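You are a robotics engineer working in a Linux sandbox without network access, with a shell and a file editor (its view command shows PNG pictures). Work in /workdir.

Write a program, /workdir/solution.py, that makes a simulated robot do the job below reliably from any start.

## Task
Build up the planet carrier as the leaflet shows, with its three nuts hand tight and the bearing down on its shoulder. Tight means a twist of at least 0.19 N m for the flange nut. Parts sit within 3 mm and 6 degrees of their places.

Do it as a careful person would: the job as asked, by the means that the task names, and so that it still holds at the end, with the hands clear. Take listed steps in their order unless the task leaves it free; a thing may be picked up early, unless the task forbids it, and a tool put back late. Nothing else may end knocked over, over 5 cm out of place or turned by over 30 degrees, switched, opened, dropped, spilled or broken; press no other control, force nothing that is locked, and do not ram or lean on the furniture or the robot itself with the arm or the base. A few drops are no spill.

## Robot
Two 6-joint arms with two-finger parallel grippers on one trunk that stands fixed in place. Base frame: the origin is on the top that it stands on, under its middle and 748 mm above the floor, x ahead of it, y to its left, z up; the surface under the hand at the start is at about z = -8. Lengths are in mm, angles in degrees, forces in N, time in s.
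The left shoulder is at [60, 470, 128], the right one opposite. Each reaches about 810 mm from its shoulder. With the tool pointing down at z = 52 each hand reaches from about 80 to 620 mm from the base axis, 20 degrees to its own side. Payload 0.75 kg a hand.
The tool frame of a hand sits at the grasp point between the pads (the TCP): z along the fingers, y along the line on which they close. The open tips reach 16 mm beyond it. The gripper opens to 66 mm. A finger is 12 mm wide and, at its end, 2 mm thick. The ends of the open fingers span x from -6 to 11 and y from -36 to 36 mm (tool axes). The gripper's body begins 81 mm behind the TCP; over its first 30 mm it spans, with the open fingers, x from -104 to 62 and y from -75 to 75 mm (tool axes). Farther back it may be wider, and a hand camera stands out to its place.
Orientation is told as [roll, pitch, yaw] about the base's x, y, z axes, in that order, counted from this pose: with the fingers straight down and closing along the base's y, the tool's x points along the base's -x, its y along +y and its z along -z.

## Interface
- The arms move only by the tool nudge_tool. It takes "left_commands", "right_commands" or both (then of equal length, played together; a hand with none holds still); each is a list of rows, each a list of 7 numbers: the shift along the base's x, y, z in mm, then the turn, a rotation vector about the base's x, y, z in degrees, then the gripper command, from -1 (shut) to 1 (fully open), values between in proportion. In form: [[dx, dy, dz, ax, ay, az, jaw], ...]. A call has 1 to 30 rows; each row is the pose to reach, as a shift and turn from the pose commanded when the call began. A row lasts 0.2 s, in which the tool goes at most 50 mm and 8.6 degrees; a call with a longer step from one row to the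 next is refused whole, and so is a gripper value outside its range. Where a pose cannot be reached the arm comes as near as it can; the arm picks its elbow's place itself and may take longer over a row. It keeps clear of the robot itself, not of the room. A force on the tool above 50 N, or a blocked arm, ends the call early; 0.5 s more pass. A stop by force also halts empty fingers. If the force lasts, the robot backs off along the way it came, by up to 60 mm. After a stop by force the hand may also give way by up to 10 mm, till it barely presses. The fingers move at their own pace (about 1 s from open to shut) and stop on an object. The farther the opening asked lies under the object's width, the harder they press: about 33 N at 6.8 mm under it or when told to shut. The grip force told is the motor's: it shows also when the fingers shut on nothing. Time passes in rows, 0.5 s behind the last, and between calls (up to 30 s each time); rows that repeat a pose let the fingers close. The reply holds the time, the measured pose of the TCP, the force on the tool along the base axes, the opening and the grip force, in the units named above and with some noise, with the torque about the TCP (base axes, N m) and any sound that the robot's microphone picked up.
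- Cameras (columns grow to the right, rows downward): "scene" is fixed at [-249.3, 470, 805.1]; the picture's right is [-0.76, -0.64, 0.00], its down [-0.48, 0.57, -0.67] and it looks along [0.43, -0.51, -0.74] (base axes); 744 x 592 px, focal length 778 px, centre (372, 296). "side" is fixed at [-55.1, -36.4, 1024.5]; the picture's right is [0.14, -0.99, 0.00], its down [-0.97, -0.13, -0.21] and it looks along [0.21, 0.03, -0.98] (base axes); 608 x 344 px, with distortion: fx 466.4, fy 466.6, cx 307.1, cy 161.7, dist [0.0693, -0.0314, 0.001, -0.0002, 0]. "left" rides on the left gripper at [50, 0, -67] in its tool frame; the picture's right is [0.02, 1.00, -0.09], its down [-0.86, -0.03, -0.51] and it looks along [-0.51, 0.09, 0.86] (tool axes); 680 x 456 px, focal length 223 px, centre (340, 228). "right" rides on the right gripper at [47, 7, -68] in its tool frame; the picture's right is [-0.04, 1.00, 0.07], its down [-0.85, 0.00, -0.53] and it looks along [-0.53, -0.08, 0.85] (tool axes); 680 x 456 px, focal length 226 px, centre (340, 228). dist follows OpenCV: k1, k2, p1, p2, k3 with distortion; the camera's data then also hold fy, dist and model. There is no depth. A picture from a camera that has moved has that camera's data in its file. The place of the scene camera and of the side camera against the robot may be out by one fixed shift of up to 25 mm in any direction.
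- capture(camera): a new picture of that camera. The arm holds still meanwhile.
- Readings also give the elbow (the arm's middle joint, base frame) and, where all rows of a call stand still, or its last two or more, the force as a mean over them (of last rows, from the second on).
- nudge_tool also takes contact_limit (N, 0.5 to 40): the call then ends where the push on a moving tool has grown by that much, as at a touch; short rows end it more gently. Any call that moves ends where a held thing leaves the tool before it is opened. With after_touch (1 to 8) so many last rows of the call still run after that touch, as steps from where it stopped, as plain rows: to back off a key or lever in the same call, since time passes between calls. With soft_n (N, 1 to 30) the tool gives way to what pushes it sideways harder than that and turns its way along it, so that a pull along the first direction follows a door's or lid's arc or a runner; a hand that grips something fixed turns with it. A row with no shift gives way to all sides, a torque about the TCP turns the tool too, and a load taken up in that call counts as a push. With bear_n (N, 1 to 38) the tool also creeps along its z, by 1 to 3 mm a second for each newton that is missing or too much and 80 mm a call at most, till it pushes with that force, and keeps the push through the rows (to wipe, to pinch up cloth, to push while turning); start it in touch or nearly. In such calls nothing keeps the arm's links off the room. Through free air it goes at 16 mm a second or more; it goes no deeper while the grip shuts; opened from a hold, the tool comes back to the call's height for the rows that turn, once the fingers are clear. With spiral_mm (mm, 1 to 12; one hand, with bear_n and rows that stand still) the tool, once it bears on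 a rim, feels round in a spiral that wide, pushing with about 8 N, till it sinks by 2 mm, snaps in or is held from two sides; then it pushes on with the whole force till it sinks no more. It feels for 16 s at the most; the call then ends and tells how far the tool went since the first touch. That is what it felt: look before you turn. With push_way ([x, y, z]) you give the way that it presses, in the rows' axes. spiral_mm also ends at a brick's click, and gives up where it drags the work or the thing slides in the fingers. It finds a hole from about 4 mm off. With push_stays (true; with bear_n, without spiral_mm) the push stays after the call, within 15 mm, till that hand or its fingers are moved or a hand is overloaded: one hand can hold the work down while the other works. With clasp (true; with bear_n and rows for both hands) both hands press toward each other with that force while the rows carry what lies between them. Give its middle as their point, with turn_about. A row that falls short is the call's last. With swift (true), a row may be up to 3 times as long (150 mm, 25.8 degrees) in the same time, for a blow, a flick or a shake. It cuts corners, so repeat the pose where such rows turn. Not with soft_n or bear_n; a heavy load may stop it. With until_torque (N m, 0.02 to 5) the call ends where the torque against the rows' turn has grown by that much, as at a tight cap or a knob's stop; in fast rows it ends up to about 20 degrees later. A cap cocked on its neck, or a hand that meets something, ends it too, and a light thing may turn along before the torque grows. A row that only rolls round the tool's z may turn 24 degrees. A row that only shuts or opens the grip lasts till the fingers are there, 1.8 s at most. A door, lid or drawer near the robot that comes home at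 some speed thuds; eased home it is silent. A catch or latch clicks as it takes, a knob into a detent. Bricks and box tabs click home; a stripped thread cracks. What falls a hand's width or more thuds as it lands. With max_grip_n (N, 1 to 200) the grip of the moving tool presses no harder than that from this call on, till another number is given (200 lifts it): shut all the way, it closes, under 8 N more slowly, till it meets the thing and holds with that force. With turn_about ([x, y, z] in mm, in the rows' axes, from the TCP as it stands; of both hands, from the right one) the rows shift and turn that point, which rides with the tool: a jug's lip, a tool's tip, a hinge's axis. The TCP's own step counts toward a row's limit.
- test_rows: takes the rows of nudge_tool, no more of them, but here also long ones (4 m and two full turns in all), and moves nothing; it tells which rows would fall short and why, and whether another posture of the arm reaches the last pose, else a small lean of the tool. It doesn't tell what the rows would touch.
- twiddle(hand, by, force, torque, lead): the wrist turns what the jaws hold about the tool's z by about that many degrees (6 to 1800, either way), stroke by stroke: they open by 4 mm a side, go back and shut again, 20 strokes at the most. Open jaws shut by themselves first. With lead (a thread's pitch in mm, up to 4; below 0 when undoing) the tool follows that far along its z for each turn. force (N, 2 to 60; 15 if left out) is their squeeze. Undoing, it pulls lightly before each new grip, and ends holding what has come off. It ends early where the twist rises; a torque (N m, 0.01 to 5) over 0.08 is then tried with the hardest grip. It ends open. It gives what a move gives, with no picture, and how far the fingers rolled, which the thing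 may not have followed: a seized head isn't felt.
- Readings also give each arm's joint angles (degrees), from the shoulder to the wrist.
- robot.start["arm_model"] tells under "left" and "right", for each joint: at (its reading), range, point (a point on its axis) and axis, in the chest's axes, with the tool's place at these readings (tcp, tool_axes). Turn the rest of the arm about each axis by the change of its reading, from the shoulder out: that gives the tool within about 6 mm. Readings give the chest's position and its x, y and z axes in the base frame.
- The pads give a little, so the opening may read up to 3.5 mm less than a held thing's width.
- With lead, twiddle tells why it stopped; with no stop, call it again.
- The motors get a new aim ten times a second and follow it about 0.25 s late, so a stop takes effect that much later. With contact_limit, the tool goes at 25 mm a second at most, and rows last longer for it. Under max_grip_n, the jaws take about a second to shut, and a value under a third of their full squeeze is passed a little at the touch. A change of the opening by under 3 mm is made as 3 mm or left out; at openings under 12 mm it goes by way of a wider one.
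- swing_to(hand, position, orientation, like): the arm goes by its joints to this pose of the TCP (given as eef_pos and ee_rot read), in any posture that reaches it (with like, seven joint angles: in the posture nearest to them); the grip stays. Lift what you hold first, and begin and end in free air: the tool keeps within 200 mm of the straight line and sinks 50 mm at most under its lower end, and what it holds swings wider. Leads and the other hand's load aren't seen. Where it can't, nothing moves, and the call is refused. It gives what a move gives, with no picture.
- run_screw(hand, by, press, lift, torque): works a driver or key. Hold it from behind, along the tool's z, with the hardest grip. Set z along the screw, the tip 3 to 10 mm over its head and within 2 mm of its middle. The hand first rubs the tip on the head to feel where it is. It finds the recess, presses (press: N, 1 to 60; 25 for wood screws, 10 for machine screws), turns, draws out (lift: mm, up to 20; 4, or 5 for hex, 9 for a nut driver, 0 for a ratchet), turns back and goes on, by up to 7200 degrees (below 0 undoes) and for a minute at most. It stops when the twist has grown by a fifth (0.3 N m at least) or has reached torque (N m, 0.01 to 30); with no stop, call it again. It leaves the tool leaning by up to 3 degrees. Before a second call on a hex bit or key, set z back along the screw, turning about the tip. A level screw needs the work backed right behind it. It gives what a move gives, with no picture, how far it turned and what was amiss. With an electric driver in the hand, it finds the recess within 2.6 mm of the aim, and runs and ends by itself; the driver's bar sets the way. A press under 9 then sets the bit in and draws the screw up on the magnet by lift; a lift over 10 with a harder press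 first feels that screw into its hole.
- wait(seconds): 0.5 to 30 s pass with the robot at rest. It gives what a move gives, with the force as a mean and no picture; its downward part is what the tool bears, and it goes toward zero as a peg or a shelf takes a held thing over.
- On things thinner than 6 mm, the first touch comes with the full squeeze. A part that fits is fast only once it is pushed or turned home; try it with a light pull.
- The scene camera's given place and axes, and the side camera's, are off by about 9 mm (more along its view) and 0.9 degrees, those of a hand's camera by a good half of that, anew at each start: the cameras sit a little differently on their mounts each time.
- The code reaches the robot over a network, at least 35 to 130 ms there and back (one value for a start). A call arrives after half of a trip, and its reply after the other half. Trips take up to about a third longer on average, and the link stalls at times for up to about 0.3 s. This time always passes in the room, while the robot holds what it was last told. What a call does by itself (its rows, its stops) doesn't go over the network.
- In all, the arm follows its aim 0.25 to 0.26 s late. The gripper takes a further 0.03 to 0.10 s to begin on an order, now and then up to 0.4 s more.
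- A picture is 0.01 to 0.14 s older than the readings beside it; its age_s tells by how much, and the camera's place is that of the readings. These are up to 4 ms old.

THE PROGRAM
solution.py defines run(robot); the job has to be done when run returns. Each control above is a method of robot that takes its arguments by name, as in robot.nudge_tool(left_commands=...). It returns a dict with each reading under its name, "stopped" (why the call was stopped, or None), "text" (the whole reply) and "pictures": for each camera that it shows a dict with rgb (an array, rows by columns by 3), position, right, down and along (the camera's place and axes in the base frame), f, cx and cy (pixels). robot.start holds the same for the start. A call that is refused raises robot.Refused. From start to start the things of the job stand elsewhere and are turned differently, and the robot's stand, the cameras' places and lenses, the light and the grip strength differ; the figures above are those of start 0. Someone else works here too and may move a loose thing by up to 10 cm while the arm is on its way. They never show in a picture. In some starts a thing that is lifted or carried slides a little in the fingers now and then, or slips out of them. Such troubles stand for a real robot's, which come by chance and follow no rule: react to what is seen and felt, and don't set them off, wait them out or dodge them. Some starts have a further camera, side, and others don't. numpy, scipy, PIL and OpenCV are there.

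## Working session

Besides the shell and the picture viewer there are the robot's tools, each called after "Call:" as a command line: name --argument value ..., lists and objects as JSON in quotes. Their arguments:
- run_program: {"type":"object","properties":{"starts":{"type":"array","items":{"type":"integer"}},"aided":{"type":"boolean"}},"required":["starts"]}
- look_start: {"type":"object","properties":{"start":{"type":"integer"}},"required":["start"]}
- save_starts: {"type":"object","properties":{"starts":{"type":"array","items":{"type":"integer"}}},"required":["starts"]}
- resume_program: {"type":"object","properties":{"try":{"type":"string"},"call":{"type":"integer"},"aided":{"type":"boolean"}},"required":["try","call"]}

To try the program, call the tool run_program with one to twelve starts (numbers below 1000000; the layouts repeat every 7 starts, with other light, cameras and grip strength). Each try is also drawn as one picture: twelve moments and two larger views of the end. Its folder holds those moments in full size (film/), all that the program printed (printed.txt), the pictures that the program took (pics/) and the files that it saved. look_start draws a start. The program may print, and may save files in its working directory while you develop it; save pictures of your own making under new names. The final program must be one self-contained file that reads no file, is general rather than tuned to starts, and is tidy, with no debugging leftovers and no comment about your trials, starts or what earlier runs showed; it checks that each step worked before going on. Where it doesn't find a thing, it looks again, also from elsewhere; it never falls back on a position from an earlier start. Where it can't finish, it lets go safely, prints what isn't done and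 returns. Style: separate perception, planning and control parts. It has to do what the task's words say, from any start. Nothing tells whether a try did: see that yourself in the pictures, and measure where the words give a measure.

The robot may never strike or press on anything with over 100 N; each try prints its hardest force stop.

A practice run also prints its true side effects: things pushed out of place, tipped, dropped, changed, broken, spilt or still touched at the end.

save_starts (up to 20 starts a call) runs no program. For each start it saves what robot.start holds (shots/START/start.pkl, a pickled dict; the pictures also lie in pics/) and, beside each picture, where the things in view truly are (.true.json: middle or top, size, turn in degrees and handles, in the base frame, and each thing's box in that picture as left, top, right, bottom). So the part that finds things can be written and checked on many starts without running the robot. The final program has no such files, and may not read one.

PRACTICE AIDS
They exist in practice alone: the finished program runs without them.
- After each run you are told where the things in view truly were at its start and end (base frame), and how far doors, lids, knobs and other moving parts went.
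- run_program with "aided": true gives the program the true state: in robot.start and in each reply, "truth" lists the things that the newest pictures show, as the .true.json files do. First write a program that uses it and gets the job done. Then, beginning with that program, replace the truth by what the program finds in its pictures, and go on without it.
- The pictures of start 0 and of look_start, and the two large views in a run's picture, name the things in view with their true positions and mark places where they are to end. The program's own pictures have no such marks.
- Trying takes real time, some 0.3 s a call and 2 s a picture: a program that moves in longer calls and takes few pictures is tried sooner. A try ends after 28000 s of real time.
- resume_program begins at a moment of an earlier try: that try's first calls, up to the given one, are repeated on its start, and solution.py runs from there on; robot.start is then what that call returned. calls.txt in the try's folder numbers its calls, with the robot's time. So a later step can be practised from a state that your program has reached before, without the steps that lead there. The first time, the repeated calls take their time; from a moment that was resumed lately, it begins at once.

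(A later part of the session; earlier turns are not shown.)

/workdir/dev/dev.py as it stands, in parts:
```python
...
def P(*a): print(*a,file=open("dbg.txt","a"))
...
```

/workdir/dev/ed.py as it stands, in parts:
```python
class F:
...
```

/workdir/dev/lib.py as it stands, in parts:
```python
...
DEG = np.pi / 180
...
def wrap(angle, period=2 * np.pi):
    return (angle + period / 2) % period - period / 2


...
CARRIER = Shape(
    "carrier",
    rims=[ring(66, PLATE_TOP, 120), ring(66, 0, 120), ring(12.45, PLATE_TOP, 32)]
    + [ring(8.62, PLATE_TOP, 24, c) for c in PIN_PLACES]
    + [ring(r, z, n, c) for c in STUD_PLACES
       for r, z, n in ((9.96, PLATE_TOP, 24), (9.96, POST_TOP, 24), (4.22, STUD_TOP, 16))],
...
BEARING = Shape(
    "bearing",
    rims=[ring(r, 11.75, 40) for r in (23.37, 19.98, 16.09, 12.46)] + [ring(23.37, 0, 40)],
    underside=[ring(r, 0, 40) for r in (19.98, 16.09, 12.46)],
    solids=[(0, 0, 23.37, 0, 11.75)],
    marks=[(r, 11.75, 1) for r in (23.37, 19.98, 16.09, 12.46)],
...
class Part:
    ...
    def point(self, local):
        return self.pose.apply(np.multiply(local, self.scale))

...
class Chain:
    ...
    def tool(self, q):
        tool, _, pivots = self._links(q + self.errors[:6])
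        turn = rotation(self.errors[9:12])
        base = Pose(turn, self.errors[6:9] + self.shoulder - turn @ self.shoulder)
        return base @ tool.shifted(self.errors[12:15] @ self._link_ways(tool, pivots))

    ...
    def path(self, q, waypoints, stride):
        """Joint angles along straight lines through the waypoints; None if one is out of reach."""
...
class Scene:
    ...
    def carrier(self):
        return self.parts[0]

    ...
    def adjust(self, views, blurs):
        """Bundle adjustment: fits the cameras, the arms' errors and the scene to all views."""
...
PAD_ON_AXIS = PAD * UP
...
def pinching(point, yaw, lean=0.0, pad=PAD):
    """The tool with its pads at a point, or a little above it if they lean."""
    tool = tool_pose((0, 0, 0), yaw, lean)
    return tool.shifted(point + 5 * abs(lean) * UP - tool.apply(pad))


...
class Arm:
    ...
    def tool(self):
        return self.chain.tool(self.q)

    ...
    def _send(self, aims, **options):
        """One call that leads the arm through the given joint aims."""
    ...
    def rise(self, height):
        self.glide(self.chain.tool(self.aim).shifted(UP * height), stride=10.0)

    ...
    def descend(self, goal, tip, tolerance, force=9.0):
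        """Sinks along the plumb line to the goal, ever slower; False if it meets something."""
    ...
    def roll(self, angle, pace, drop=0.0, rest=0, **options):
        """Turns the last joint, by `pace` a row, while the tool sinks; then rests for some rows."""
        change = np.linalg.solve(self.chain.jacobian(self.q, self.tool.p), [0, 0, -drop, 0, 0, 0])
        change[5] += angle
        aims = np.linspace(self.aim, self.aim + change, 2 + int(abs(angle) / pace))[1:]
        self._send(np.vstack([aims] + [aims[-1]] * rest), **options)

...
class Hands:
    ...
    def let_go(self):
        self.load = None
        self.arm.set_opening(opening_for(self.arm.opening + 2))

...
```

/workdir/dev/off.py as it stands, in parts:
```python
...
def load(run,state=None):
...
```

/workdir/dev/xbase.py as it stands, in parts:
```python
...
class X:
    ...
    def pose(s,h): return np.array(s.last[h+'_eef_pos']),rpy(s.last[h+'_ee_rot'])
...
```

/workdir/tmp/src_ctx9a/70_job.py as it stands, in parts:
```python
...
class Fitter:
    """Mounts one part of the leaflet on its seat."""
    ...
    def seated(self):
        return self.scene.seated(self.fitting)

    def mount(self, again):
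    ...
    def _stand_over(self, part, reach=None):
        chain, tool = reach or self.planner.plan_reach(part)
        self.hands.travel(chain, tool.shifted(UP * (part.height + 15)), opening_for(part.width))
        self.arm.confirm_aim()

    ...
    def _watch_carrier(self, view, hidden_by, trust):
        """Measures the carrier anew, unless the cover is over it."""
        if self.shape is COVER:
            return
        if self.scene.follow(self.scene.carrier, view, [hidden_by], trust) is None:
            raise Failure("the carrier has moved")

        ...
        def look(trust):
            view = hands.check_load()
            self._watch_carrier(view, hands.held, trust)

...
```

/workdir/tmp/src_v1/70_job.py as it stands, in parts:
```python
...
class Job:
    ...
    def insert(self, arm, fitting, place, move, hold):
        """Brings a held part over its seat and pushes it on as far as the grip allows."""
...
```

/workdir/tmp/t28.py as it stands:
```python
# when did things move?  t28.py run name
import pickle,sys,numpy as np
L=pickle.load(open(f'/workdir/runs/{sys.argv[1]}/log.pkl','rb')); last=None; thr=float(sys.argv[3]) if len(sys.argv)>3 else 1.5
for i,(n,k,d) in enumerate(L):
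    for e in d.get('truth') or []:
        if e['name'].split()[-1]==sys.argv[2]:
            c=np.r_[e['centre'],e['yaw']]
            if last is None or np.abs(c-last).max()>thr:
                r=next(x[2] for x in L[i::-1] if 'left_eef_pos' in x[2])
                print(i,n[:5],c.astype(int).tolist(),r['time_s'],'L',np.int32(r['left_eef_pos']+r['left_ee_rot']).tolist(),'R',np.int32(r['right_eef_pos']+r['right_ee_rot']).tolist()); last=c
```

Call:
run_program --starts '[101,106]' --aided true

```text
start 101: the program ran to its end; ended at 1773 s after 1396 calls; force stops 0; side effects: none; picture: runs/031_start101/film.png
truly, at the start (base frame, mm): planet pin middle [206.0, 202.0, 16.0], turned -106.0 degrees; flanged bush middle [77.0, 130.0, 7.0], turned -111.0 degrees; planet gear middle [242.0, 130.0, 6.0], turned -89.0 degrees; planet pin middle [38.0, 158.0, 16.0], turned -100.0 degrees; flanged bush middle [118.0, 213.0, 7.0], turned -64.0 degrees; planet gear middle [277.0, 230.0, 6.0], turned -96.0 degrees; planet pin middle [86.0, 299.0, 16.0], turned -85.0 degrees; flanged bush middle [315.0, 282.0, 7.0], turned -97.0 degrees; planet gear middle [236.0, 326.0, 6.0], turned -74.0 degrees; carrier cover middle [188.0, -174.0, 14.0], turned -88.0 degrees; blue-sealed bearing middle [209.0, -387.0, 1.0], turned -74.0 degrees; flange nut middle [53.0, -119.0, 2.0], turned -112.0 degrees; flange nut middle [-4.0, -199.0, 2.0], turned -66.0 degrees; flange nut middle [55.0, -308.0, 2.0], turned -83.0 degrees; leaflet middle [462.0, -23.0, 136.0], turned -80.0 degrees; planet carrier middle [201.0, -19.0, 24.0], turned -67.0 degrees
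truly, at the end (base frame, mm): planet pin middle [253.0, -48.0, 18.0], turned -154.0 degrees; flanged bush middle [253.0, -48.0, 20.0], turned -155.0 degrees; planet gear middle [253.0, -48.0, 22.0], turned -143.0 degrees; planet pin middle [206.0, -2.0, 18.0], turned 179.0 degrees; flanged bush middle [206.0, -2.0, 20.0], turned -123.0 degrees; planet gear middle [205.0, -2.0, 22.0], turned 173.0 degrees; planet pin middle [190.0, -66.0, 18.0], turned -78.0 degrees; flanged bush middle [190.0, -66.0, 20.0], turned 11.0 degrees; planet gear middle [190.0, -66.0, 22.0], turned -83.0 degrees; carrier cover middle [216.0, -38.0, 51.0], turned -104.0 degrees; blue-sealed bearing middle [216.0, -38.0, 59.0], turned -32.0 degrees; flange nut middle [250.0, -4.0, 45.0], turned 127.0 degrees; flange nut middle [169.0, -27.0, 45.0], turned 68.0 degrees; flange nut middle [230.0, -85.0, 45.0], turned -171.0 degrees; planet carrier middle [216.0, -38.0, 24.0], turned -104.0 degrees; leaflet middle [462.0, -23.0, 136.0], turned -80.0 degrees
476 the arm stopped in row 6 (left hand): the held thing left the tool; th
tamp gear 14.0
tamp gear 15.2
tamp gear 15.2
twist 0.31
twist 0.29
twist 0.3
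tamp bearing 0.1
The carrier is built up.

start 106: the program ran to its end; ended at 1866 s after 1497 calls; force stops 0; side effects: none; picture: runs/031_start106/film.png
truly, at the start (base frame, mm): planet pin middle [77.0, 27.0, 17.0], turned -42.0 degrees; flanged bush middle [149.0, 44.0, 8.0], turned -101.0 degrees; planet gear middle [273.0, 51.0, 7.0], turned -43.0 degrees; planet pin middle [197.0, 217.0, 17.0], turned -94.0 degrees; flanged bush middle [104.0, 110.0, 8.0], turned -68.0 degrees; planet gear middle [281.0, 183.0, 7.0], turned -81.0 degrees; planet pin middle [39.0, 90.0, 17.0], turned -62.0 degrees; flanged bush middle [7.0, 217.0, 8.0], turned -81.0 degrees; planet gear middle [178.0, 269.0, 7.0], turned -17.0 degrees; carrier cover middle [295.0, -251.0, 15.0], turned -59.0 degrees; blue-sealed bearing middle [216.0, -459.0, 2.0], turned -51.0 degrees; flange nut middle [54.0, -96.0, 2.0], turned -101.0 degrees; flange nut middle [33.0, -261.0, 2.0], turned -54.0 degrees; flange nut middle [120.0, -237.0, 2.0], turned -95.0 degrees; planet carrier middle [230.0, -57.0, 25.0], turned -105.0 degrees; leaflet middle [522.0, -101.0, 127.0], turned -92.0 degrees
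truly, at the end (base frame, mm): planet pin middle [197.0, -68.0, 18.0], turned -46.0 degrees; flanged bush middle [264.0, -66.0, 21.0], turned 25.0 degrees; planet gear middle [264.0, -65.0, 23.0], turned 75.0 degrees; planet pin middle [264.0, -65.0, 18.0], turned 17.0 degrees; flanged bush middle [229.0, -8.0, 21.0], turned -17.0 degrees; planet gear middle [229.0, -8.0, 23.0], turned -26.0 degrees; planet pin middle [229.0, -8.0, 18.0], turned -107.0 degrees; flanged bush middle [197.0, -68.0, 21.0], turned 162.0 degrees; planet gear middle [197.0, -68.0, 23.0], turned 166.0 degrees; carrier cover middle [230.0, -47.0, 53.0], turned 2.0 degrees; blue-sealed bearing middle [230.0, -47.0, 61.0], turned 14.0 degrees; flange nut middle [231.0, -96.0, 46.0], turned 47.0 degrees; flange nut middle [187.0, -24.0, 46.0], turned 167.0 degrees; flange nut middle [272.0, -21.0, 46.0], turned 45.0 degrees; planet carrier middle [230.0, -47.0, 25.0], turned -118.0 degrees; leaflet middle [522.0, -101.0, 127.0], turned -92.0 degrees
159 help pin 0
274 help pin 0
398 the bush is gone
twist 0.31
twist 0.3
1208 help nut 0
twist 0.31
tamp bearing 0.2
The carrier is built up.
```

```bash
cd /workdir && for r in 031_start101 031_start106; do python3 tmp/t28.py $r carrier 2 | cut -c1-60| head -24; done; grep -n "tighten\|^stroke\|^turned\|  turn\|on_seat nut\|MOUNTED" runs/031_start101/dbg.txt | sed -n 10,150p | cut -d: -f2- | cut -c1-60 | awk '{printf "%s | ", $0} /^stroke/{print ""}' | sed 's/000000[0-9]*//g; s/999999[0-9]*//g' | cut -c1-420
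```

```text
0 start [201, -19, 24, -67] 0.0 L [374, 429, 259, 0, 1, 0] R
202 nudge [201, -22, 24, -66] 275.7 L [175, 0, 31, 1, 1, -10
260 nudge [202, -25, 24, -65] 340.5 L [205, -61, 33, 2, 0, -
544 nudge [202, -28, 24, -65] 663.5 L [242, -10, 44, 2, 1, -
710 nudge [203, -31, 24, -64] 848.4 L [206, -67, 43, 1, -2, 
865 nudge [205, -28, 24, -66] 1025.9 L [188, 295, 197, 2, 3,
866 nudge [205, -31, 24, -66] 1028.0 L [188, 295, 197, 2, 3,
962 nudge [205, -28, 24, -67] 1183.1 L [188, 295, 197, 2, 3,
974 nudge [203, -29, 24, -70] 1196.7 L [188, 295, 197, 2, 3,
1037 nudge [201, -27, 24, -73] 1267.8 L [188, 295, 197, 2, 3
1074 nudge [204, -28, 24, -73] 1325.9 L [188, 294, 197, 2, 3
1123 nudge [205, -25, 24, -74] 1412.8 L [188, 294, 198, 2, 3
1124 nudge [207, -33, 24, -85] 1415.6 L [188, 294, 198, 2, 3
1144 nudge [208, -34, 24, -88] 1437.8 L [188, 294, 198, 2, 3
1149 nudge [208, -37, 24, -92] 1443.6 L [188, 294, 198, 2, 3
1196 nudge [208, -39, 24, -95] 1496.7 L [188, 294, 198, 2, 3
1287 nudge [212, -40, 24, -99] 1648.8 L [188, 294, 198, 2, 3
1307 nudge [215, -39, 24, -103] 1671.1 L [188, 294, 198, 2, 
0 start [230, -57, 25, -105] 0.0 L [344, 74, 206, 1, 0, 0] R
263 nudge [230, -54, 25, -104] 341.6 L [181, 282, 202, -2, 0
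379 nudge [231, -51, 25, -105] 477.3 L [182, 281, 204, -2, 0
937 nudge [230, -55, 25, -107] 1114.0 L [181, 284, 199, -2, 
945 nudge [231, -52, 25, -106] 1126.9 L [181, 284, 199, -2, 
946 nudge [230, -55, 25, -108] 1128.9 L [181, 284, 199, -2, 
1041 nudge [230, -52, 25, -109] 1262.7 L [181, 283, 199, -2,
1043 nudge [228, -50, 25, -113] 1265.0 L [181, 283, 199, -2,
1175 nudge [228, -47, 25, -114] 1455.6 L [181, 283, 199, -2,
1416 nudge [230, -47, 25, -118] 1778.0 L [182, 283, 199, -2,
MOUNTED cover 809 | on_seat nut 8.42 0.81 0.1 |   turn 161 0.6 -0.03 | stroke 857 161 0.6 -0.03 14.8 | 
on_seat nut 8.12 0.88 0.0 |   turn 11 0.7 0.035 |   turn 161 -0.5 0.024 | stroke 866 161 -0.5 0.024 14.8 | 
on_seat nut 6.64 0.87 0.0 |   turn 11 -0.2 0.0 |   turn 161 -0.7 0.0 | stroke 872 161 -0.7 0.0 14.8 | 
on_seat nut 5.44 0.83 0.0 |   turn 11 -0.2 0.045 |   turn 161 -0.1 0.015 | stroke 878 161 -0.1 0.015 14.8 | 
on_seat nut 4.34 0.83 0.0 |   turn 11 0.3 0.03 |   turn 161 -0.1 0.03 | stroke 884 161 -0.1 0.03 14.8 | 
on_seat nut 3.19 0.83 0.0 |   turn -89 14.4 0.035 |   turn -40 12.9 0.025 |   turn 11 12.9 0.025 |   turn 60 13.3 0.015 |   turn 110 12.3 0.055 |   turn 160 12.5 0.035 | stroke 900 160 4.2 -0.105 14.8 | 
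on_seat nut 2.35 0.89 0.0 |   turn -91 13.8 0.02 |   turn -41 11.4 0.02 |   turn 9 15.9 0.02 |   turn 60 12.2 0.03 |   turn 110 12.5 0.03 |   turn 160 12.1 0.02 | stroke 919 160 -0.4 -0.11 14.8 | 
on_seat nut 1.11 0.84 0.0 |   turn -91 12.3 0.045 |   turn -41 12.1 0.025 |   turn 10 11.5 0.005 |   turn 60 13.9 0.015 |   turn 110 10.2 0.035 |   turn 161 11.5 0.045 | stroke 935 161 2.2 -0.095 14.8 | 
on_seat nut -0.29 0.86 0.0 |   turn -127 1.1 -0.17 | stroke 946 -128 -2.0 -0.16 15.0 | 
on_seat nut -0.13 0.85 0.0 |  tighten -126.0 [210.8  16.8  57.4] 19.1 0.16 0 15.0 |  tighten -123.8 [210.8  16.9  57.4] 18.3 0.21 0 15.0 |  tighten -121.0 [210.7  16.7  57.1] 19.8 0.26 0 15.1 |  tighten -118.7 [210.7  16.5  56.4] 22.4 0.22 0 15.1 |  tighten -116.5 [210.8  16.7  56.4] 24.6 0.26 0 15.1 |  tighten -114.0 [210.8  16.4  56.4] 25.0 0.31 0 15.1 | turned -5.356492295140354 [-3.54  1.35  0.08] 0.760561419710 
on_seat nut 8.05 0.87 0.1 |   turn 14 -1.7 0.005 |   turn 163 -1.1 0.015 | stroke 1049 163 -1.1 0.015 14.8 | 
on_seat nut 6.85 0.78 0.1 |   turn 12 0.7 0.04 |   turn 164 -0.4 0.01 | stroke 1060 164 -0.4 0.01 14.8 | 
on_seat nut 5.66 0.79 0.1 |   turn 13 2.4 0.025 |   turn 163 0.4 -0.034 | stroke 1067 163 0.4 -0.034 14.8 | 
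on_seat nut 4.38 0.79 0.1 |   turn 13 0.1 0.03 |   turn 163 -0.2 0.02 | stroke 1075 163 -0.2 0.02 14.8 | 
on_seat nut 3.26 0.8 0.1 |   turn 13 0.8 0.005 |   turn 163 -0.4 0.015 | stroke 1081 163 -0.4 0.015 14.8 | 
on_seat nut 2.12 0.82 0.0 |   turn -87 8.5 0.06 |   turn -37 11.4 0.01 |   turn 13 8.3 0.04 |   turn 63 11.7 0.04 |   turn 113 8.1 0.04 |   turn 163 7.2 0.01 | stroke 1095 163 1.7 -0.04 14.8 | 
on_seat nut 0.98 0.84 0.0 |   turn -88 9.0 0.005 |   turn -38 12.0 0.065 |   turn 13 11.9 0.075 |   turn 63 9.4 0.035 |   turn 113 10.4 0.035 |   turn 163 13.0 0.005 | stroke 1110 163 0.6 -0.045 14.8 | 
on_seat nut -0.13 0.85 0.0 |   turn -88 13.8 0.06 |   turn -39 2.2 -0.08 | stroke 1125 -39 -6.8 -0.03 15.0 | 
turned -11.881022947757963 [ 3.35 -6.9  -0.19] 0.79707158772 | on_seat nut -0.48 0.84 0.0 |  tighten -39.4 [160.7 -35.   57.4] 18.4 0.23 0 15.0 |  tighten -37.0 [160.7 -34.8  57.1] 19.1 0.17 0 15.1 |  tighten -34.6 [160.6 -35.2  56.9] 17.6 0.22 0 15.1 |  tighten -32.2 [160.8 -33.7  56.5] 24.9 0.18 0 15.0 |  tighten -29.8 [160.8 -33.8  56.5] 25.4 0.29 0 15.0 | turned -9.331814743193599 [ 0.27 -4.85  0.06] 0.8077871294
on_seat nut 7.96 0.89 0.0 |   turn 13 1.1 0.01 |   turn 164 -0.8 0.0 | stroke 1210 164 -0.8 0.0 14.8 | 
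on_seat nut 6.74 0.85 0.0 |   turn 14 -1.5 0.04 |   turn 164 -2.2 0.01 | stroke 1221 164 -2.2 0.01 14.8 | 
on_seat nut 5.51 0.83 0.0 |   turn 14 0.3 0.04 |   turn 164 -1.2 0.01 | stroke 1227 164 -1.2 0.01 14.8 | 
on_seat nut 4.21 0.82 0.0 |   turn 14 -1.2 -0.01 |   turn 164 -3.0 -0.02 | stroke 1233 164 -3.0 -0.02 14.8 | 
on_seat nut 3.08 0.85 0.0 |   turn -87 11.9 0.005 |   turn -37 12.9 0.025 |   turn 13 12.8 0.035 |   turn 64 12.5 0.005 |   turn 114 10.8 -0.024 |   turn 164 11.5 -0.024 | stroke 1252 164 0.8 -0.125 14.8 | 
on_seat nut 2.16 0.88 0.0 |   turn -87 14.2 0.00 |   turn -37 11.0 0.03 | 
```

```bash
cd /workdir; cat > tmp/t54.py <<'E'
# nut angle (rel. carrier, mod 60) vs torque reading during tightening
import glob,pickle,numpy as np,re
from collections import defaultdict
R=defaultdict(list)
for f in sorted(glob.glob('runs/02[3-9]*/log.pkl')+glob.glob('runs/03*/log.pkl')):
    run=f.split('/')[1]; k=int(run.split('start')[1]); L=pickle.load(open(f,'rb'))
    tw=[l.split() for l in open(f.replace('log.pkl','dbg.txt')) if l.startswith(' tighten')]
    idx=[]
    for i,(n,kw,d) in enumerate(L):
        if n!='nudge_tool': continue
        h='left' if 'left_commands' in kw else 'right'; r=np.array(kw[h+'_commands'])
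        if len(r)==3 and abs(np.linalg.norm(r[0,3:6])-2.5)<0.02 and np.allclose(r[0],r[2]): idx.append((i,h))
    if len(idx)!=len(tw): print(run,len(idx),len(tw)); continue
    for (i,h),t in zip(idx,tw):
        d=L[i][2]; T=d.get('truth') or []
        N=[e for e in T if e['name']=='flange nut']; C=[e for e in T if e['name'] in('planet carrier',)]
        if N and C:
            e=min(N,key=lambda e:np.linalg.norm(np.subtract(e['centre'],d[h+'_eef_pos'])))
            R[k%7].append((run,i,(e['yaw']-C[0]['yaw'])%60,float(t[-3]),d[h+'_torque'][2],C[0]['yaw']))
pickle.dump(dict(R),open('tmp/tw.pkl','wb'))
import cv2
im=np.full((700,1400,3),255,np.uint8)
for l,rows in R.items():
    a=np.array([r[2] for r in rows]); m=np.angle(np.exp(1j*a*np.pi/30).mean())*30/np.pi; ox,oy=(l%4)*350,(l//4)*350
    print(l,len(rows),round(m%60,1))
    for t in (0,.1,.2,.3,.4): cv2.line(im,(ox+10,oy+330-int(t*700)),(ox+340,oy+330-int(t*700)),(200,200,200)); cv2.putText(im,str(t),(ox,oy+328-int(t*700)),0,.4,(0,0,0))
    for x in range(-10,11,5): cv2.line(im,(ox+175+x*14,oy+20),(ox+175+x*14,oy+330),(220,220,220))
    prev=None
    for run,i,an,t,_,_ in rows:
        x=-((an-m+30)%60-30); c=tuple(int(v) for v in np.random.default_rng(int(run[:3])*100+int(run.split('start')[1])).integers(0,220,3)); p=(ox+175+int(x*14),oy+330-int(t*700))
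        cv2.circle(im,p,3,c,-1)
        if prev and prev[0]==run and i-prev[1]<9: cv2.line(im,prev[2],p,c)
        prev=(run,i,p)
cv2.imwrite('tmp/tw.png',im)
E
python3 tmp/t54.py
```

```text
2 49 31.0
3 75 51.0
5 30 22.7
6 38 50.6
0 26 47.8
1 115 46.0
4 23 47.6
```

View /workdir/tmp/tw.png

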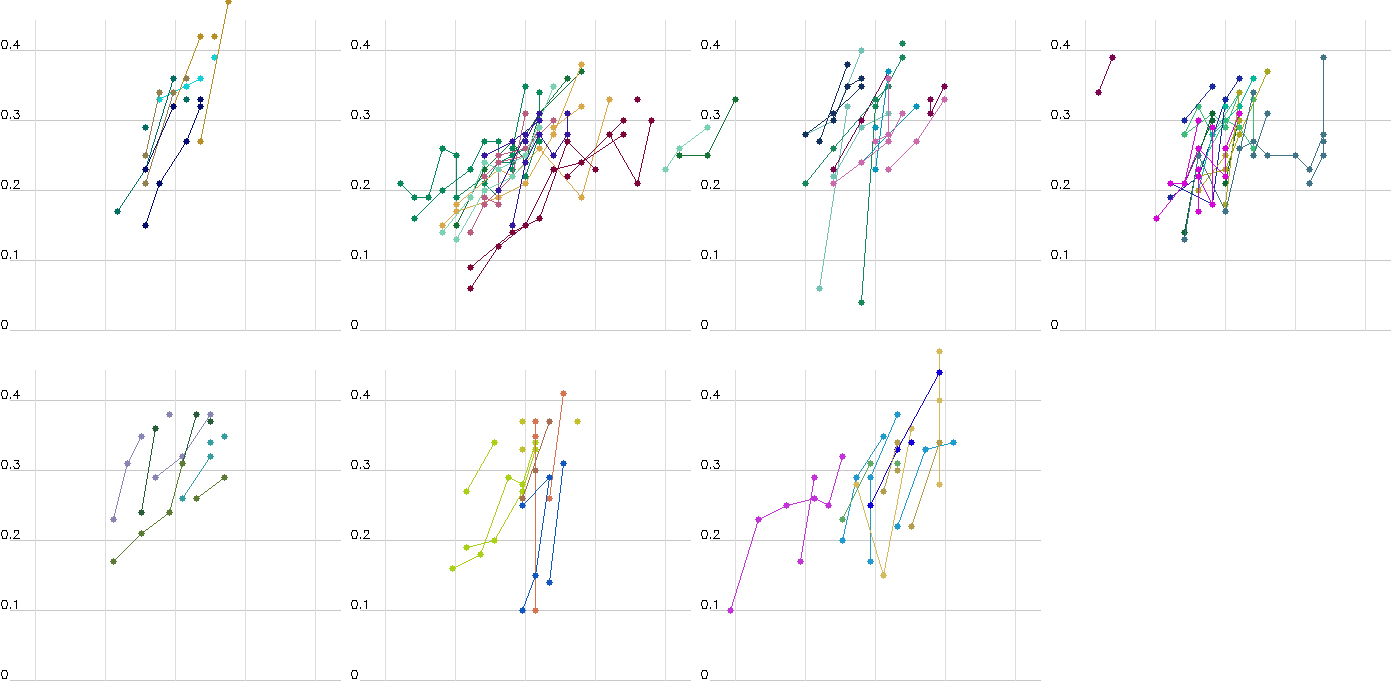

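```bash
cd /workdir; cat > tmp/t55.py <<'E'
import glob,pickle,numpy as np
from collections import defaultdict
D=defaultdict(list)
for f in sorted(glob.glob('runs/0*/log.pkl')):
    try: L=pickle.load(open(f,'rb'))
    except Exception: continue
    for i,(n,kw,d) in enumerate(L):
        if n!='nudge_tool' or 'right_commands' not in kw or 'left_commands' in kw or 'left_torque' not in d: continue
        r=np.array(kw['right_commands'])[:,:6]; k=0
        while k<len(r) and np.allclose(r[-1-k],r[-1]): k+=1
        D[k,bool(np.abs(r).max()<1e-9)].append((f,i,d['left_torque'][2],d['left_ft_force'][2]))
for k,v in sorted(D.items()):
    x=np.array([(b[2]-a[2],b[3]-a[3]) for a,b in zip(v,v[1:]) if a[0]==b[0] and b[1]-a[1]<12])
    if len(x)>8: x=x[np.abs(x[:,1])<3]; print(k,len(x),(x.std(0)/2**.5).round(3))
E
python3 tmp/t55.py
```

```text
(1, False) 24599 [0.02  0.504]
(2, False) 4428 [0.02  0.494]
(2, True) 54 [0.019 0.538]
(3, False) 287 [0.021 0.526]
(3, True) 2314 [0.021 0.526]
```

```bash
cd /workdir && grep -n -A12 "^def locate\|^def all_turns" src/30_vision.py; grep -n "rest" src/60_arm.py src/70_job.py | cut -c1-140
```

```text
197:def all_turns(shape):
198-    if shape.period is None:
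199-        return (0.0,)
200-    return np.arange(-shape.period / 2, shape.period / 2, max(1.1 / shape.radius, 2.5 * DEG))
201-
202-
203-def all_tilts(shape):
204-    """Turns that tip a shape every way that it may lie, and whether it needs a prop for that."""
205-    step = np.clip(4.5 / np.hypot(shape.radius, shape.height / 2) / DEG, 5, 15)
206-    propped = [tilt for tilt in np.arange(0, max(shape.rests.values()), step)
207-               if min(abs(tilt - rest) for rest in shape.rests) > step / 2]
208-    for tilt in list(shape.rests) + propped:
209-        count = 1 + int(360 * np.sin(tilt * DEG) / step)
--
233:def locate(part, views, others=(), reach=4.0):
234-    """A part, measured anew near where it was, and how well the pictures bear it out."""
235-    others = [other for other in others if other is not part]
236-    turns = all_turns(part.shape) if part.is_upright else (0.0,)
237-    part = fit(align(part, views, others, level_shifts(reach), turns), views, others)
238-    return part, agreement(part, views, others)
239-
240-
241-def ring_response(view, shape, scale, table, corner, size, pitch):
242-    """For each place on the table: the weighted sum of how well the shape's marks show there."""
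243-    response, shown = 0.0, 0.0
244-    total = sum(abs(weight) for _, _, weight in shape.marks)
245-    for height in {mark[1] for mark in shape.marks}:
src/60_arm.py:172:    def roll(self, angle, pace, drop=0.0, rest=0, **options):
src/60_arm.py:173:        """Turns the last joint, by `pace` a row, while the tool sinks; then rests for some rows."""
src/60_arm.py:177:        self._send(np.vstack([aims] + [aims[-1]] * rest), **options)
src/70_job.py:51:    def _nearest_first(self, place):
src/70_job.py:64:        chain = chain or self._nearest_first(place)[0]
src/70_job.py:96:        chains = self._nearest_first(scene.carrier.pose.p if lost_at is None else lost_at)
src/70_job.py:402:            arm.roll(arm.clockwise * 2.5 * DEG, 3 * DEG, rest=2)
```

```bash
cd /workdir && cat > tmp/e95.py <<'E'
import sys; sys.path.insert(0,'dev')
from ed import F
f=F('60')
f('''drop=0.0, rest=0, **options):
        """Turns the last joint, by `pace` a row, while the tool sinks; then rests for some rows."""''','''drop=0.0, **options):
        """Turns the last joint, by `pace` a row, while the tool sinks by `drop`."""''')
f('''        self._send(np.vstack([aims] + [aims[-1]] * rest), **options)
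''','''        self._send(aims, **options)
''')
f('''    def set_opening(self, opening):''','''    def steady_twist(self):
        """The mean of some readings of the twist, taken while the arm holds still."""
        twists = []
        for _ in range(4):
            self._send([self.aim])
            twists.append(self.twist)
        P('   twists', np.round(twists, 2))  #dev
        return np.mean(twists)

    def set_opening(self, opening):''')
f=F('70')
f('''            arm.roll(arm.clockwise * 2.5 * DEG, 3 * DEG, rest=2)
            twist = max(twist, arm.twist)
''','''            arm.roll(arm.clockwise * 2.5 * DEG, 3 * DEG)
            P('   first', round(arm.twist, 2))  #dev
            twist = max(twist, arm.steady_twist())
''')
f("arm.lift, round(arm.twist, 2), 0, arm.opening)  #dev","arm.lift, round(twist, 3), 0, arm.opening)  #dev")
f("0.1, 0.205, 0.29  # N m","0.1, 0.21, 0.27  # N m")
f('''        scene.adjust(views + overview, (2, 1.5, 1, 1))
''','''        scene.adjust(views + overview, (2, 1.5, 1, 1))
        scene.first_yaw = scene.carrier.pose.yaw
''')
f('''    def mount(self, again):
''','''    def mount(self, again):
        if self.shape is BEARING and not again:
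            self._turn_back()
''')
f('''

def persist(''','''
    def _turn_back(self):
        """Takes the bearing's seat and undoes what the carrier has turned along with the nuts."""
        angle = wrap(self.scene.first_yaw - self.scene.carrier.pose.yaw, CARRIER.period)
        if abs(angle) < 15 * DEG:
            return
        P('TURN BACK', self.arm.robot.n, angle / DEG); print('turn back', round(angle / DEG))  #dev
        self._stand_over(self.seated)
        arm = self.arm
        self._watch_carrier(arm.look(), self.seated, 1.0)
        grip = pinching(self.seated.point(BEARING.pinch), arm.tool.yaw + np.pi, 0.0, PAD_ON_AXIS)
        if arm.descend(grip, PAD_ON_AXIS, 0.9):
            arm.set_opening(0.0)
            arm.roll(-arm.clockwise * angle, 3 * DEG)
            self.hands.let_go()
        arm.rise(30.0)
        self._watch_carrier(arm.look(), self.seated, 1.0)


def persist(''')
f=F('40')
f('''        self.lost_at = None
''','''        self.lost_at = None  # where a part last left the hand
        self.first_yaw = None  # the carrier's turn before the work began
''')
E
python3 tmp/e95.py; cat > dev/turn.py <<'E'
# dev only: pretends that the carrier has turned
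_tb=Fitter._turn_back
def tb(s):
    if abs(wrap(s.scene.first_yaw-s.scene.carrier.pose.yaw,CARRIER.period))<15*DEG: s.scene.first_yaw+=22*DEG
    _tb(s)
Fitter._turn_back=tb
E
dev/build.sh dev/dev.py dev/job.py dev/turn.py; grep -v '#dev$' src/70_job.py | sed -n '/def _twist/,$p'
```

```text
    def _twist(self):
        """Turns the nut on in small steps, leaning on it; returns the greatest twist."""
        arm = self.arm
        on_flats, twist = arm.opening, 0.0
        for step in range(6):
            if step % 3 == 0:
                arm.press(PAD, 4.0, HOLDS_DOWN + 2 * step)
            arm.roll(arm.clockwise * 2.5 * DEG, 3 * DEG)
            twist = max(twist, arm.steady_twist())
            if twist > WELL_TIGHT or arm.opening > on_flats + 0.9:
                break
        arm.relax()
        return twist

    def _turn_back(self):
        """Takes the bearing's seat and undoes what the carrier has turned along with the nuts."""
        angle = wrap(self.scene.first_yaw - self.scene.carrier.pose.yaw, CARRIER.period)
        if abs(angle) < 15 * DEG:
            return
        self._stand_over(self.seated)
        arm = self.arm
        self._watch_carrier(arm.look(), self.seated, 1.0)
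        grip = pinching(self.seated.point(BEARING.pinch), arm.tool.yaw + np.pi, 0.0, PAD_ON_AXIS)
        if arm.descend(grip, PAD_ON_AXIS, 0.9):
            arm.set_opening(0.0)
            arm.roll(-arm.clockwise * angle, 3 * DEG)
            self.hands.let_go()
        arm.rise(30.0)
        self._watch_carrier(arm.look(), self.seated, 1.0)


def persist(step, attempts):
    """Tries a step again and again; it is told whether it has failed before."""
    for attempt in range(attempts):
        try:
            return step(attempt > 0)
        except (Failure, np.linalg.LinAlgError) as failure:
            trouble = failure
    raise Stuck(trouble)


def run(robot):
    arms = [Arm(robot, hand) for hand in HANDS]
    scene = Scene(arm.chain for arm in arms)
    hands = Hands(arms, scene, Planner(scene))
    lookout = Lookout(hands)
    try:
        persist(lambda again: lookout.get_bearings(), 3)
        for fitting in LEAFLET:
            persist(Fitter(lookout, fitting).mount, 12)
        print("The carrier is built up.")
    except Stuck as reason:
        left = ", ".join(fitting.shape.name for fitting in LEAFLET[len(scene.mounted):])
        print("Stopped, because %s. Not mounted: %s." % (reason, left))
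    try:
        persist(lambda again: (hands.get_free(), hands.park()), 4)
    except Stuck as reason:
        print("The hand could not be taken clear, because %s." % reason)
```

Call:
run_program --starts '[101,36,65,66,67,68]' --aided true

```text
start 101: the program ran to its end; ended at 2061 s after 1624 calls; force stops 0; side effects: none; picture: runs/032_start101/film.png
truly, at the start (base frame, mm): planet pin middle [206.0, 202.0, 16.0], turned -106.0 degrees; flanged bush middle [77.0, 130.0, 7.0], turned -111.0 degrees; planet gear middle [242.0, 130.0, 6.0], turned -89.0 degrees; planet pin middle [38.0, 158.0, 16.0], turned -100.0 degrees; flanged bush middle [118.0, 213.0, 7.0], turned -64.0 degrees; planet gear middle [277.0, 230.0, 6.0], turned -96.0 degrees; planet pin middle [86.0, 299.0, 16.0], turned -85.0 degrees; flanged bush middle [315.0, 282.0, 7.0], turned -97.0 degrees; planet gear middle [236.0, 326.0, 6.0], turned -74.0 degrees; carrier cover middle [188.0, -174.0, 14.0], turned -88.0 degrees; blue-sealed bearing middle [209.0, -387.0, 1.0], turned -74.0 degrees; flange nut middle [53.0, -119.0, 2.0], turned -112.0 degrees; flange nut middle [-4.0, -199.0, 2.0], turned -66.0 degrees; flange nut middle [55.0, -308.0, 2.0], turned -83.0 degrees; leaflet middle [462.0, -23.0, 136.0], turned -80.0 degrees; planet carrier middle [201.0, -19.0, 24.0], turned -67.0 degrees
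truly, at the end (base frame, mm): planet pin middle [252.0, -5.0, 18.0], turned -116.0 degrees; flanged bush middle [252.0, -5.0, 20.0], turned -120.0 degrees; planet gear middle [252.0, -5.0, 22.0], turned -103.0 degrees; planet pin middle [186.0, 5.0, 18.0], turned -147.0 degrees; flanged bush middle [187.0, 5.0, 20.0], turned -91.0 degrees; planet gear middle [186.0, 5.0, 22.0], turned 7.0 degrees; planet pin middle [211.0, -56.0, 18.0], turned -39.0 degrees; flanged bush middle [211.0, -56.0, 20.0], turned 34.0 degrees; planet gear middle [211.0, -56.0, 22.0], turned -47.0 degrees; carrier cover middle [217.0, -19.0, 51.0], turned -69.0 degrees; blue-sealed bearing middle [217.0, -18.0, 59.0], turned -24.0 degrees; flange nut middle [223.0, 29.0, 45.0], turned 158.0 degrees; flange nut middle [171.0, -37.0, 45.0], turned 98.0 degrees; flange nut middle [254.0, -49.0, 45.0], turned -141.0 degrees; planet carrier middle [216.0, -19.0, 24.0], turned -69.0 degrees; leaflet middle [462.0, -23.0, 136.0], turned -80.0 degrees
tamp gear 16.0
tamp gear 14.7
tamp gear 16.6
twist 0.18
twist 0.28
twist 0.2
twist 0.28
twist 0.2
twist 0.28
turn back 41
tamp bearing 0.2
The carrier is built up.

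start 36: the program ran to its end; ended at 2390 s after 1885 calls; force stops 0; side effects: none; picture: runs/032_start36/film.png
truly, at the start (base frame, mm): planet pin middle [77.0, 27.0, 17.0], turned -42.0 degrees; flanged bush middle [149.0, 44.0, 8.0], turned -101.0 degrees; planet gear middle [273.0, 51.0, 7.0], turned -43.0 degrees; planet pin middle [197.0, 217.0, 17.0], turned -94.0 degrees; flanged bush middle [104.0, 110.0, 8.0], turned -68.0 degrees; planet gear middle [281.0, 183.0, 7.0], turned -81.0 degrees; planet pin middle [39.0, 90.0, 17.0], turned -62.0 degrees; flanged bush middle [7.0, 217.0, 8.0], turned -81.0 degrees; planet gear middle [178.0, 269.0, 7.0], turned -17.0 degrees; carrier cover middle [295.0, -251.0, 15.0], turned -59.0 degrees; blue-sealed bearing middle [216.0, -459.0, 2.0], turned -51.0 degrees; flange nut middle [54.0, -96.0, 2.0], turned -101.0 degrees; flange nut middle [33.0, -261.0, 2.0], turned -54.0 degrees; flange nut middle [120.0, -237.0, 2.0], turned -95.0 degrees; leaflet middle [522.0, -101.0, 127.0], turned -92.0 degrees; planet carrier middle [230.0, -57.0, 25.0], turned -105.0 degrees
truly, at the end (base frame, mm): planet pin middle [211.0, -50.0, 18.0], turned -60.0 degrees; flanged bush middle [277.0, -38.0, 21.0], turned -123.0 degrees; planet gear middle [277.0, -38.0, 23.0], turned 83.0 degrees; planet pin middle [277.0, -38.0, 18.0], turned 26.0 degrees; flanged bush middle [233.0, 13.0, 21.0], turned -8.0 degrees; planet gear middle [233.0, 13.0, 23.0], turned -15.0 degrees; planet pin middle [233.0, 13.0, 18.0], turned -127.0 degrees; flanged bush middle [210.0, -50.0, 21.0], turned 147.0 degrees; planet gear middle [210.0, -50.0, 23.0], turned 147.0 degrees; carrier cover middle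 [240.0, -25.0, 53.0], turned 11.0 degrees; blue-sealed bearing middle [240.0, -25.0, 61.0], turned 7.0 degrees; flange nut middle [249.0, -73.0, 46.0], turned 52.0 degrees; flange nut middle [194.0, -8.0, 46.0], turned 174.0 degrees; flange nut middle [278.0, 7.0, 46.0], turned 54.0 degrees; planet carrier middle [240.0, -25.0, 25.0], turned -110.0 degrees; leaflet middle [522.0, -101.0, 127.0], turned -92.0 degrees
144 help pin 0
254 help pin 0
277 the arm stopped in row 6 (left hand): the held thing left the tool; th
297 help pin 0
tamp gear 12.2
tamp gear 15.1
755 the arm stopped in row 9 (left hand): the held thing left the tool; th
tamp gear 15.2
twist 0.15
twist 0.4
twist 0.14
twist 0.38
1468 help nut 0
twist 0.12
twist 0.27
turn back 44
tamp bearing -0.3
The carrier is built up.

start 65: the program ran to its end; ended at 1361 s after 889 calls; force stops 0; side effects: none; picture: runs/032_start65/film.png
truly, at the start (base frame, mm): planet pin middle [41.0, 150.0, 15.0], turned -67.0 degrees; flanged bush middle [128.0, 170.0, 5.0], turned -100.0 degrees; planet gear middle [232.0, 158.0, 4.0], turned -69.0 degrees; planet pin middle [62.0, 198.0, 15.0], turned -106.0 degrees; flanged bush middle [113.0, 236.0, 5.0], turned -108.0 degrees; planet gear middle [170.0, 266.0, 4.0], turned -87.0 degrees; planet pin middle [2.0, 231.0, 15.0], turned -112.0 degrees; flanged bush middle [92.0, 291.0, 5.0], turned -117.0 degrees; planet gear middle [250.0, 384.0, 4.0], turned -37.0 degrees; carrier cover middle [205.0, -234.0, 13.0], turned -73.0 degrees; blue-sealed bearing middle [271.0, -346.0, -1.0], turned -78.0 degrees; flange nut middle [8.0, -83.0, -1.0], turned -34.0 degrees; flange nut middle [24.0, -221.0, -1.0], turned -81.0 degrees; flange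 nut middle [76.0, -305.0, -1.0], turned -127.0 degrees; leaflet middle [417.0, 145.0, 117.0], turned -72.0 degrees; planet carrier middle [218.0, -6.0, 24.0], turned -99.0 degrees
truly, at the end (base frame, mm): planet pin middle [204.0, 33.0, 17.0], turned -26.0 degrees; flanged bush middle [259.0, -13.0, 19.0], turned -122.0 degrees; planet gear middle [259.0, -14.0, 35.0], turned -84.0 degrees; planet pin middle [259.0, -13.0, 17.0], turned -117.0 degrees; flanged bush middle [204.0, 33.0, 19.0], turned -47.0 degrees; planet gear middle [170.0, 266.0, 4.0], turned -87.0 degrees; planet pin middle [192.0, -38.0, 17.0], turned -69.0 degrees; flanged bush middle [192.0, -37.0, 19.0], turned -96.0 degrees; planet gear middle [250.0, 384.0, 4.0], turned -37.0 degrees; carrier cover middle [205.0, -234.0, 13.0], turned -73.0 degrees; blue-sealed bearing middle [271.0, -346.0, -1.0], turned -78.0 degrees; flange nut middle [8.0, -83.0, -1.0], turned -34.0 degrees; flange nut middle [24.0, -221.0, -1.0], turned -81.0 degrees; flange nut middle [76.0, -305.0, -1.0], turned -127.0 degrees; leaflet middle [417.0, 145.0, 117.0], turned -72.0 degrees; planet carrier middle [218.0, -6.0, 24.0], turned -99.0 degrees
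116 the arm stopped in row 7 (left hand): the held thing left the tool; th
138 help pin 90
383 the arm stopped in row 14 (left hand): the held thing left the tool; t
426 help bush 180
482 help bush 104
756 the gear is not on its seat
Stopped, because a gear is nowhere to be seen. Not mounted: gear, gear, gear, cover, nut, nut, nut, bearing.

start 66: the program ran to its end; ended at 1957 s after 1554 calls; force stops 0; side effects: none; picture: runs/032_start66/film.png
truly, at the start (base frame, mm): planet pin middle [206.0, 202.0, 16.0], turned -106.0 degrees; flanged bush middle [77.0, 130.0, 7.0], turned -111.0 degrees; planet gear middle [242.0, 130.0, 6.0], turned -89.0 degrees; planet pin middle [38.0, 158.0, 16.0], turned -100.0 degrees; flanged bush middle [118.0, 213.0, 7.0], turned -64.0 degrees; planet gear middle [277.0, 230.0, 6.0], turned -96.0 degrees; planet pin middle [87.0, 299.0, 16.0], turned -85.0 degrees; flanged bush middle [315.0, 282.0, 7.0], turned -97.0 degrees; planet gear middle [236.0, 326.0, 6.0], turned -74.0 degrees; carrier cover middle [188.0, -174.0, 14.0], turned -88.0 degrees; blue-sealed bearing middle [209.0, -387.0, 1.0], turned -74.0 degrees; flange nut middle [53.0, -119.0, 2.0], turned -112.0 degrees; flange nut middle [-4.0, -199.0, 2.0], turned -67.0 degrees; flange nut middle [55.0, -308.0, 2.0], turned -83.0 degrees; leaflet middle [462.0, -23.0, 136.0], turned -80.0 degrees; planet carrier middle [201.0, -19.0, 24.0], turned -67.0 degrees
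truly, at the end (base frame, mm): planet pin middle [238.0, -7.0, 18.0], turned -123.0 degrees; flanged bush middle [238.0, -7.0, 20.0], turned -119.0 degrees; planet gear middle [238.0, -7.0, 22.0], turned -105.0 degrees; planet pin middle [173.0, 5.0, 18.0], turned -149.0 degrees; flanged bush middle [173.0, 5.0, 20.0], turned -92.0 degrees; planet gear middle [173.0, 5.0, 22.0], turned 6.0 degrees; planet pin middle [195.0, -57.0, 18.0], turned -46.0 degrees; flanged bush middle [195.0, -57.0, 20.0], turned 53.0 degrees; planet gear middle [195.0, -57.0, 22.0], turned -49.0 degrees; carrier cover middle [202.0, -20.0, 51.0], turned -71.0 degrees; blue-sealed bearing middle [202.0, -20.0, 59.0], turned -25.0 degrees; flange nut middle [210.0, 28.0, 45.0], turned 155.0 degrees; flange nut middle [156.0, -36.0, 45.0], turned 91.0 degrees; flange nut middle [239.0, -51.0, 45.0], turned -149.0 degrees; planet carrier middle [202.0, -20.0, 24.0], turned -70.0 degrees; leaflet middle [462.0, -23.0, 136.0], turned -80.0 degrees
610 retry gear 0.2
twist 0.29
twist 0.24
twist 0.26
twist 0.25
twist 0.3
turn back 26
tamp bearing 11.4
The carrier is built up.

start 67: the program ran to its end; ended at 1911 s after 1505 calls; force stops 0; side effects: none; picture: runs/032_start67/film.png
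truly, at the start (base frame, mm): planet pin middle [59.0, 129.0, 11.0], turned -76.0 degrees; flanged bush middle [20.0, 106.0, 3.0], turned -58.0 degrees; planet gear middle [215.0, 135.0, 1.0], turned -67.0 degrees; planet pin middle [66.0, 188.0, 11.0], turned -100.0 degrees; flanged bush middle [166.0, 206.0, 3.0], turned -52.0 degrees; planet gear middle [272.0, 273.0, 1.0], turned -101.0 degrees; planet pin middle [73.0, 260.0, 11.0], turned -92.0 degrees; flanged bush middle [108.0, 300.0, 3.0], turned -80.0 degrees; planet gear middle [180.0, 371.0, 1.0], turned -130.0 degrees; carrier cover middle [207.0, -210.0, 9.0], turned -81.0 degrees; blue-sealed bearing middle [316.0, -318.0, -3.0], turned -51.0 degrees; flange nut middle [132.0, -88.0, -3.0], turned -97.0 degrees; flange nut middle [21.0, -229.0, -3.0], turned -48.0 degrees; flange nut middle [56.0, -206.0, -3.0], turned -44.0 degrees; leaflet middle [457.0, 44.0, 132.0], turned -98.0 degrees; planet carrier middle [223.0, -6.0, 20.0], turned -132.0 degrees
truly, at the end (base frame, mm): planet pin middle [253.0, -31.0, 13.0], turned -92.0 degrees; flanged bush middle [187.0, -15.0, 16.0], turned -168.0 degrees; planet gear middle [252.0, -31.0, 18.0], turned -105.0 degrees; planet pin middle [234.0, 34.0, 13.0], turned -56.0 degrees; flanged bush middle [253.0, -31.0, 16.0], turned -96.0 degrees; planet gear middle [234.0, 35.0, 18.0], turned -58.0 degrees; planet pin middle [187.0, -15.0, 13.0], turned -78.0 degrees; flanged bush middle [234.0, 35.0, 16.0], turned -53.0 degrees; planet gear middle [187.0, -15.0, 18.0], turned -170.0 degrees; carrier cover middle [225.0, -3.0, 48.0], turned -14.0 degrees; blue-sealed bearing middle [225.0, -3.0, 56.0], turned -144.0 degrees; flange nut middle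 [272.0, 10.0, 41.0], turned 27.0 degrees; flange nut middle [213.0, -52.0, 41.0], turned 91.0 degrees; flange nut middle [189.0, 31.0, 41.0], turned 150.0 degrees; planet carrier middle [225.0, -4.0, 20.0], turned -134.0 degrees; leaflet middle [457.0, 44.0, 132.0], turned -98.0 degrees
398 help bush 0
519 the gear is gone
tamp gear 9.4
tamp gear 14.7
747 retry gear 2.8
tamp gear 13.0
twist 0.3
twist 0.33
twist 0.31
turn back 24
tamp bearing 0.2
The carrier is built up.

start 68: the program ran to its end; ended at 1830 s after 1522 calls; force stops 0; side effects: none; picture: runs/032_start68/film.png
truly, at the start (base frame, mm): planet pin middle [74.0, 164.0, 16.0], turned -116.0 degrees; flanged bush middle [226.0, 139.0, 6.0], turned -114.0 degrees; planet gear middle [300.0, 132.0, 5.0], turned -80.0 degrees; planet pin middle [74.0, 220.0, 16.0], turned -96.0 degrees; flanged bush middle [0.0, 213.0, 6.0], turned -68.0 degrees; planet gear middle [299.0, 252.0, 5.0], turned -86.0 degrees; planet pin middle [177.0, 230.0, 16.0], turned -98.0 degrees; flanged bush middle [74.0, 314.0, 6.0], turned -44.0 degrees; planet gear middle [178.0, 384.0, 5.0], turned -71.0 degrees; carrier cover middle [262.0, -213.0, 14.0], turned -49.0 degrees; blue-sealed bearing middle [319.0, -336.0, 0.0], turned -115.0 degrees; flange nut middle [85.0, -39.0, 0.0], turned -84.0 degrees; flange nut middle [29.0, -179.0, 0.0], turned -86.0 degrees; flange nut middle [40.0, -224.0, 0.0], turned -92.0 degrees; leaflet middle [492.0, 93.0, 126.0], turned -81.0 degrees; planet carrier middle [213.0, 14.0, 25.0], turned -95.0 degrees
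truly, at the end (base frame, mm): planet pin middle [195.0, 53.0, 18.0], turned -128.0 degrees; flanged bush middle [256.0, 10.0, 21.0], turned -121.0 degrees; planet gear middle [256.0, 10.0, 23.0], turned -74.0 degrees; planet pin middle [188.0, -21.0, 18.0], turned 17.0 degrees; flanged bush middle [195.0, 53.0, 21.0], turned -91.0 degrees; planet gear middle [195.0, 53.0, 23.0], turned -4.0 degrees; planet pin middle [255.0, 10.0, 18.0], turned -104.0 degrees; flanged bush middle [188.0, -21.0, 21.0], turned -18.0 degrees; planet gear middle [188.0, -21.0, 23.0], turned -74.0 degrees; carrier cover middle [212.0, 14.0, 55.0], turned 25.0 degrees; blue-sealed bearing middle [212.0, 13.0, 64.0], turned 161.0 degrees; flange nut middle [236.0, -35.0, 48.0], turned -73.0 degrees; flange nut middle [244.0, 58.0, 48.0], turned 44.0 degrees; flange nut middle [159.0, 19.0, 48.0], turned -137.0 degrees; planet carrier middle [213.0, 14.0, 25.0], turned -95.0 degrees; leaflet middle [492.0, 93.0, 126.0], turned -81.0 degrees
233 the arm stopped in row 10 (left hand): the held thing left the tool; t
255 help pin 90
tamp gear 16.9
tamp gear 16.6
tamp gear 17.9
840 help nut 0
twist 0.28
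twist 0.3
1217 help nut 0
twist 0.29
turn back 22
tamp bearing 11.0
The carrier is built up.
```

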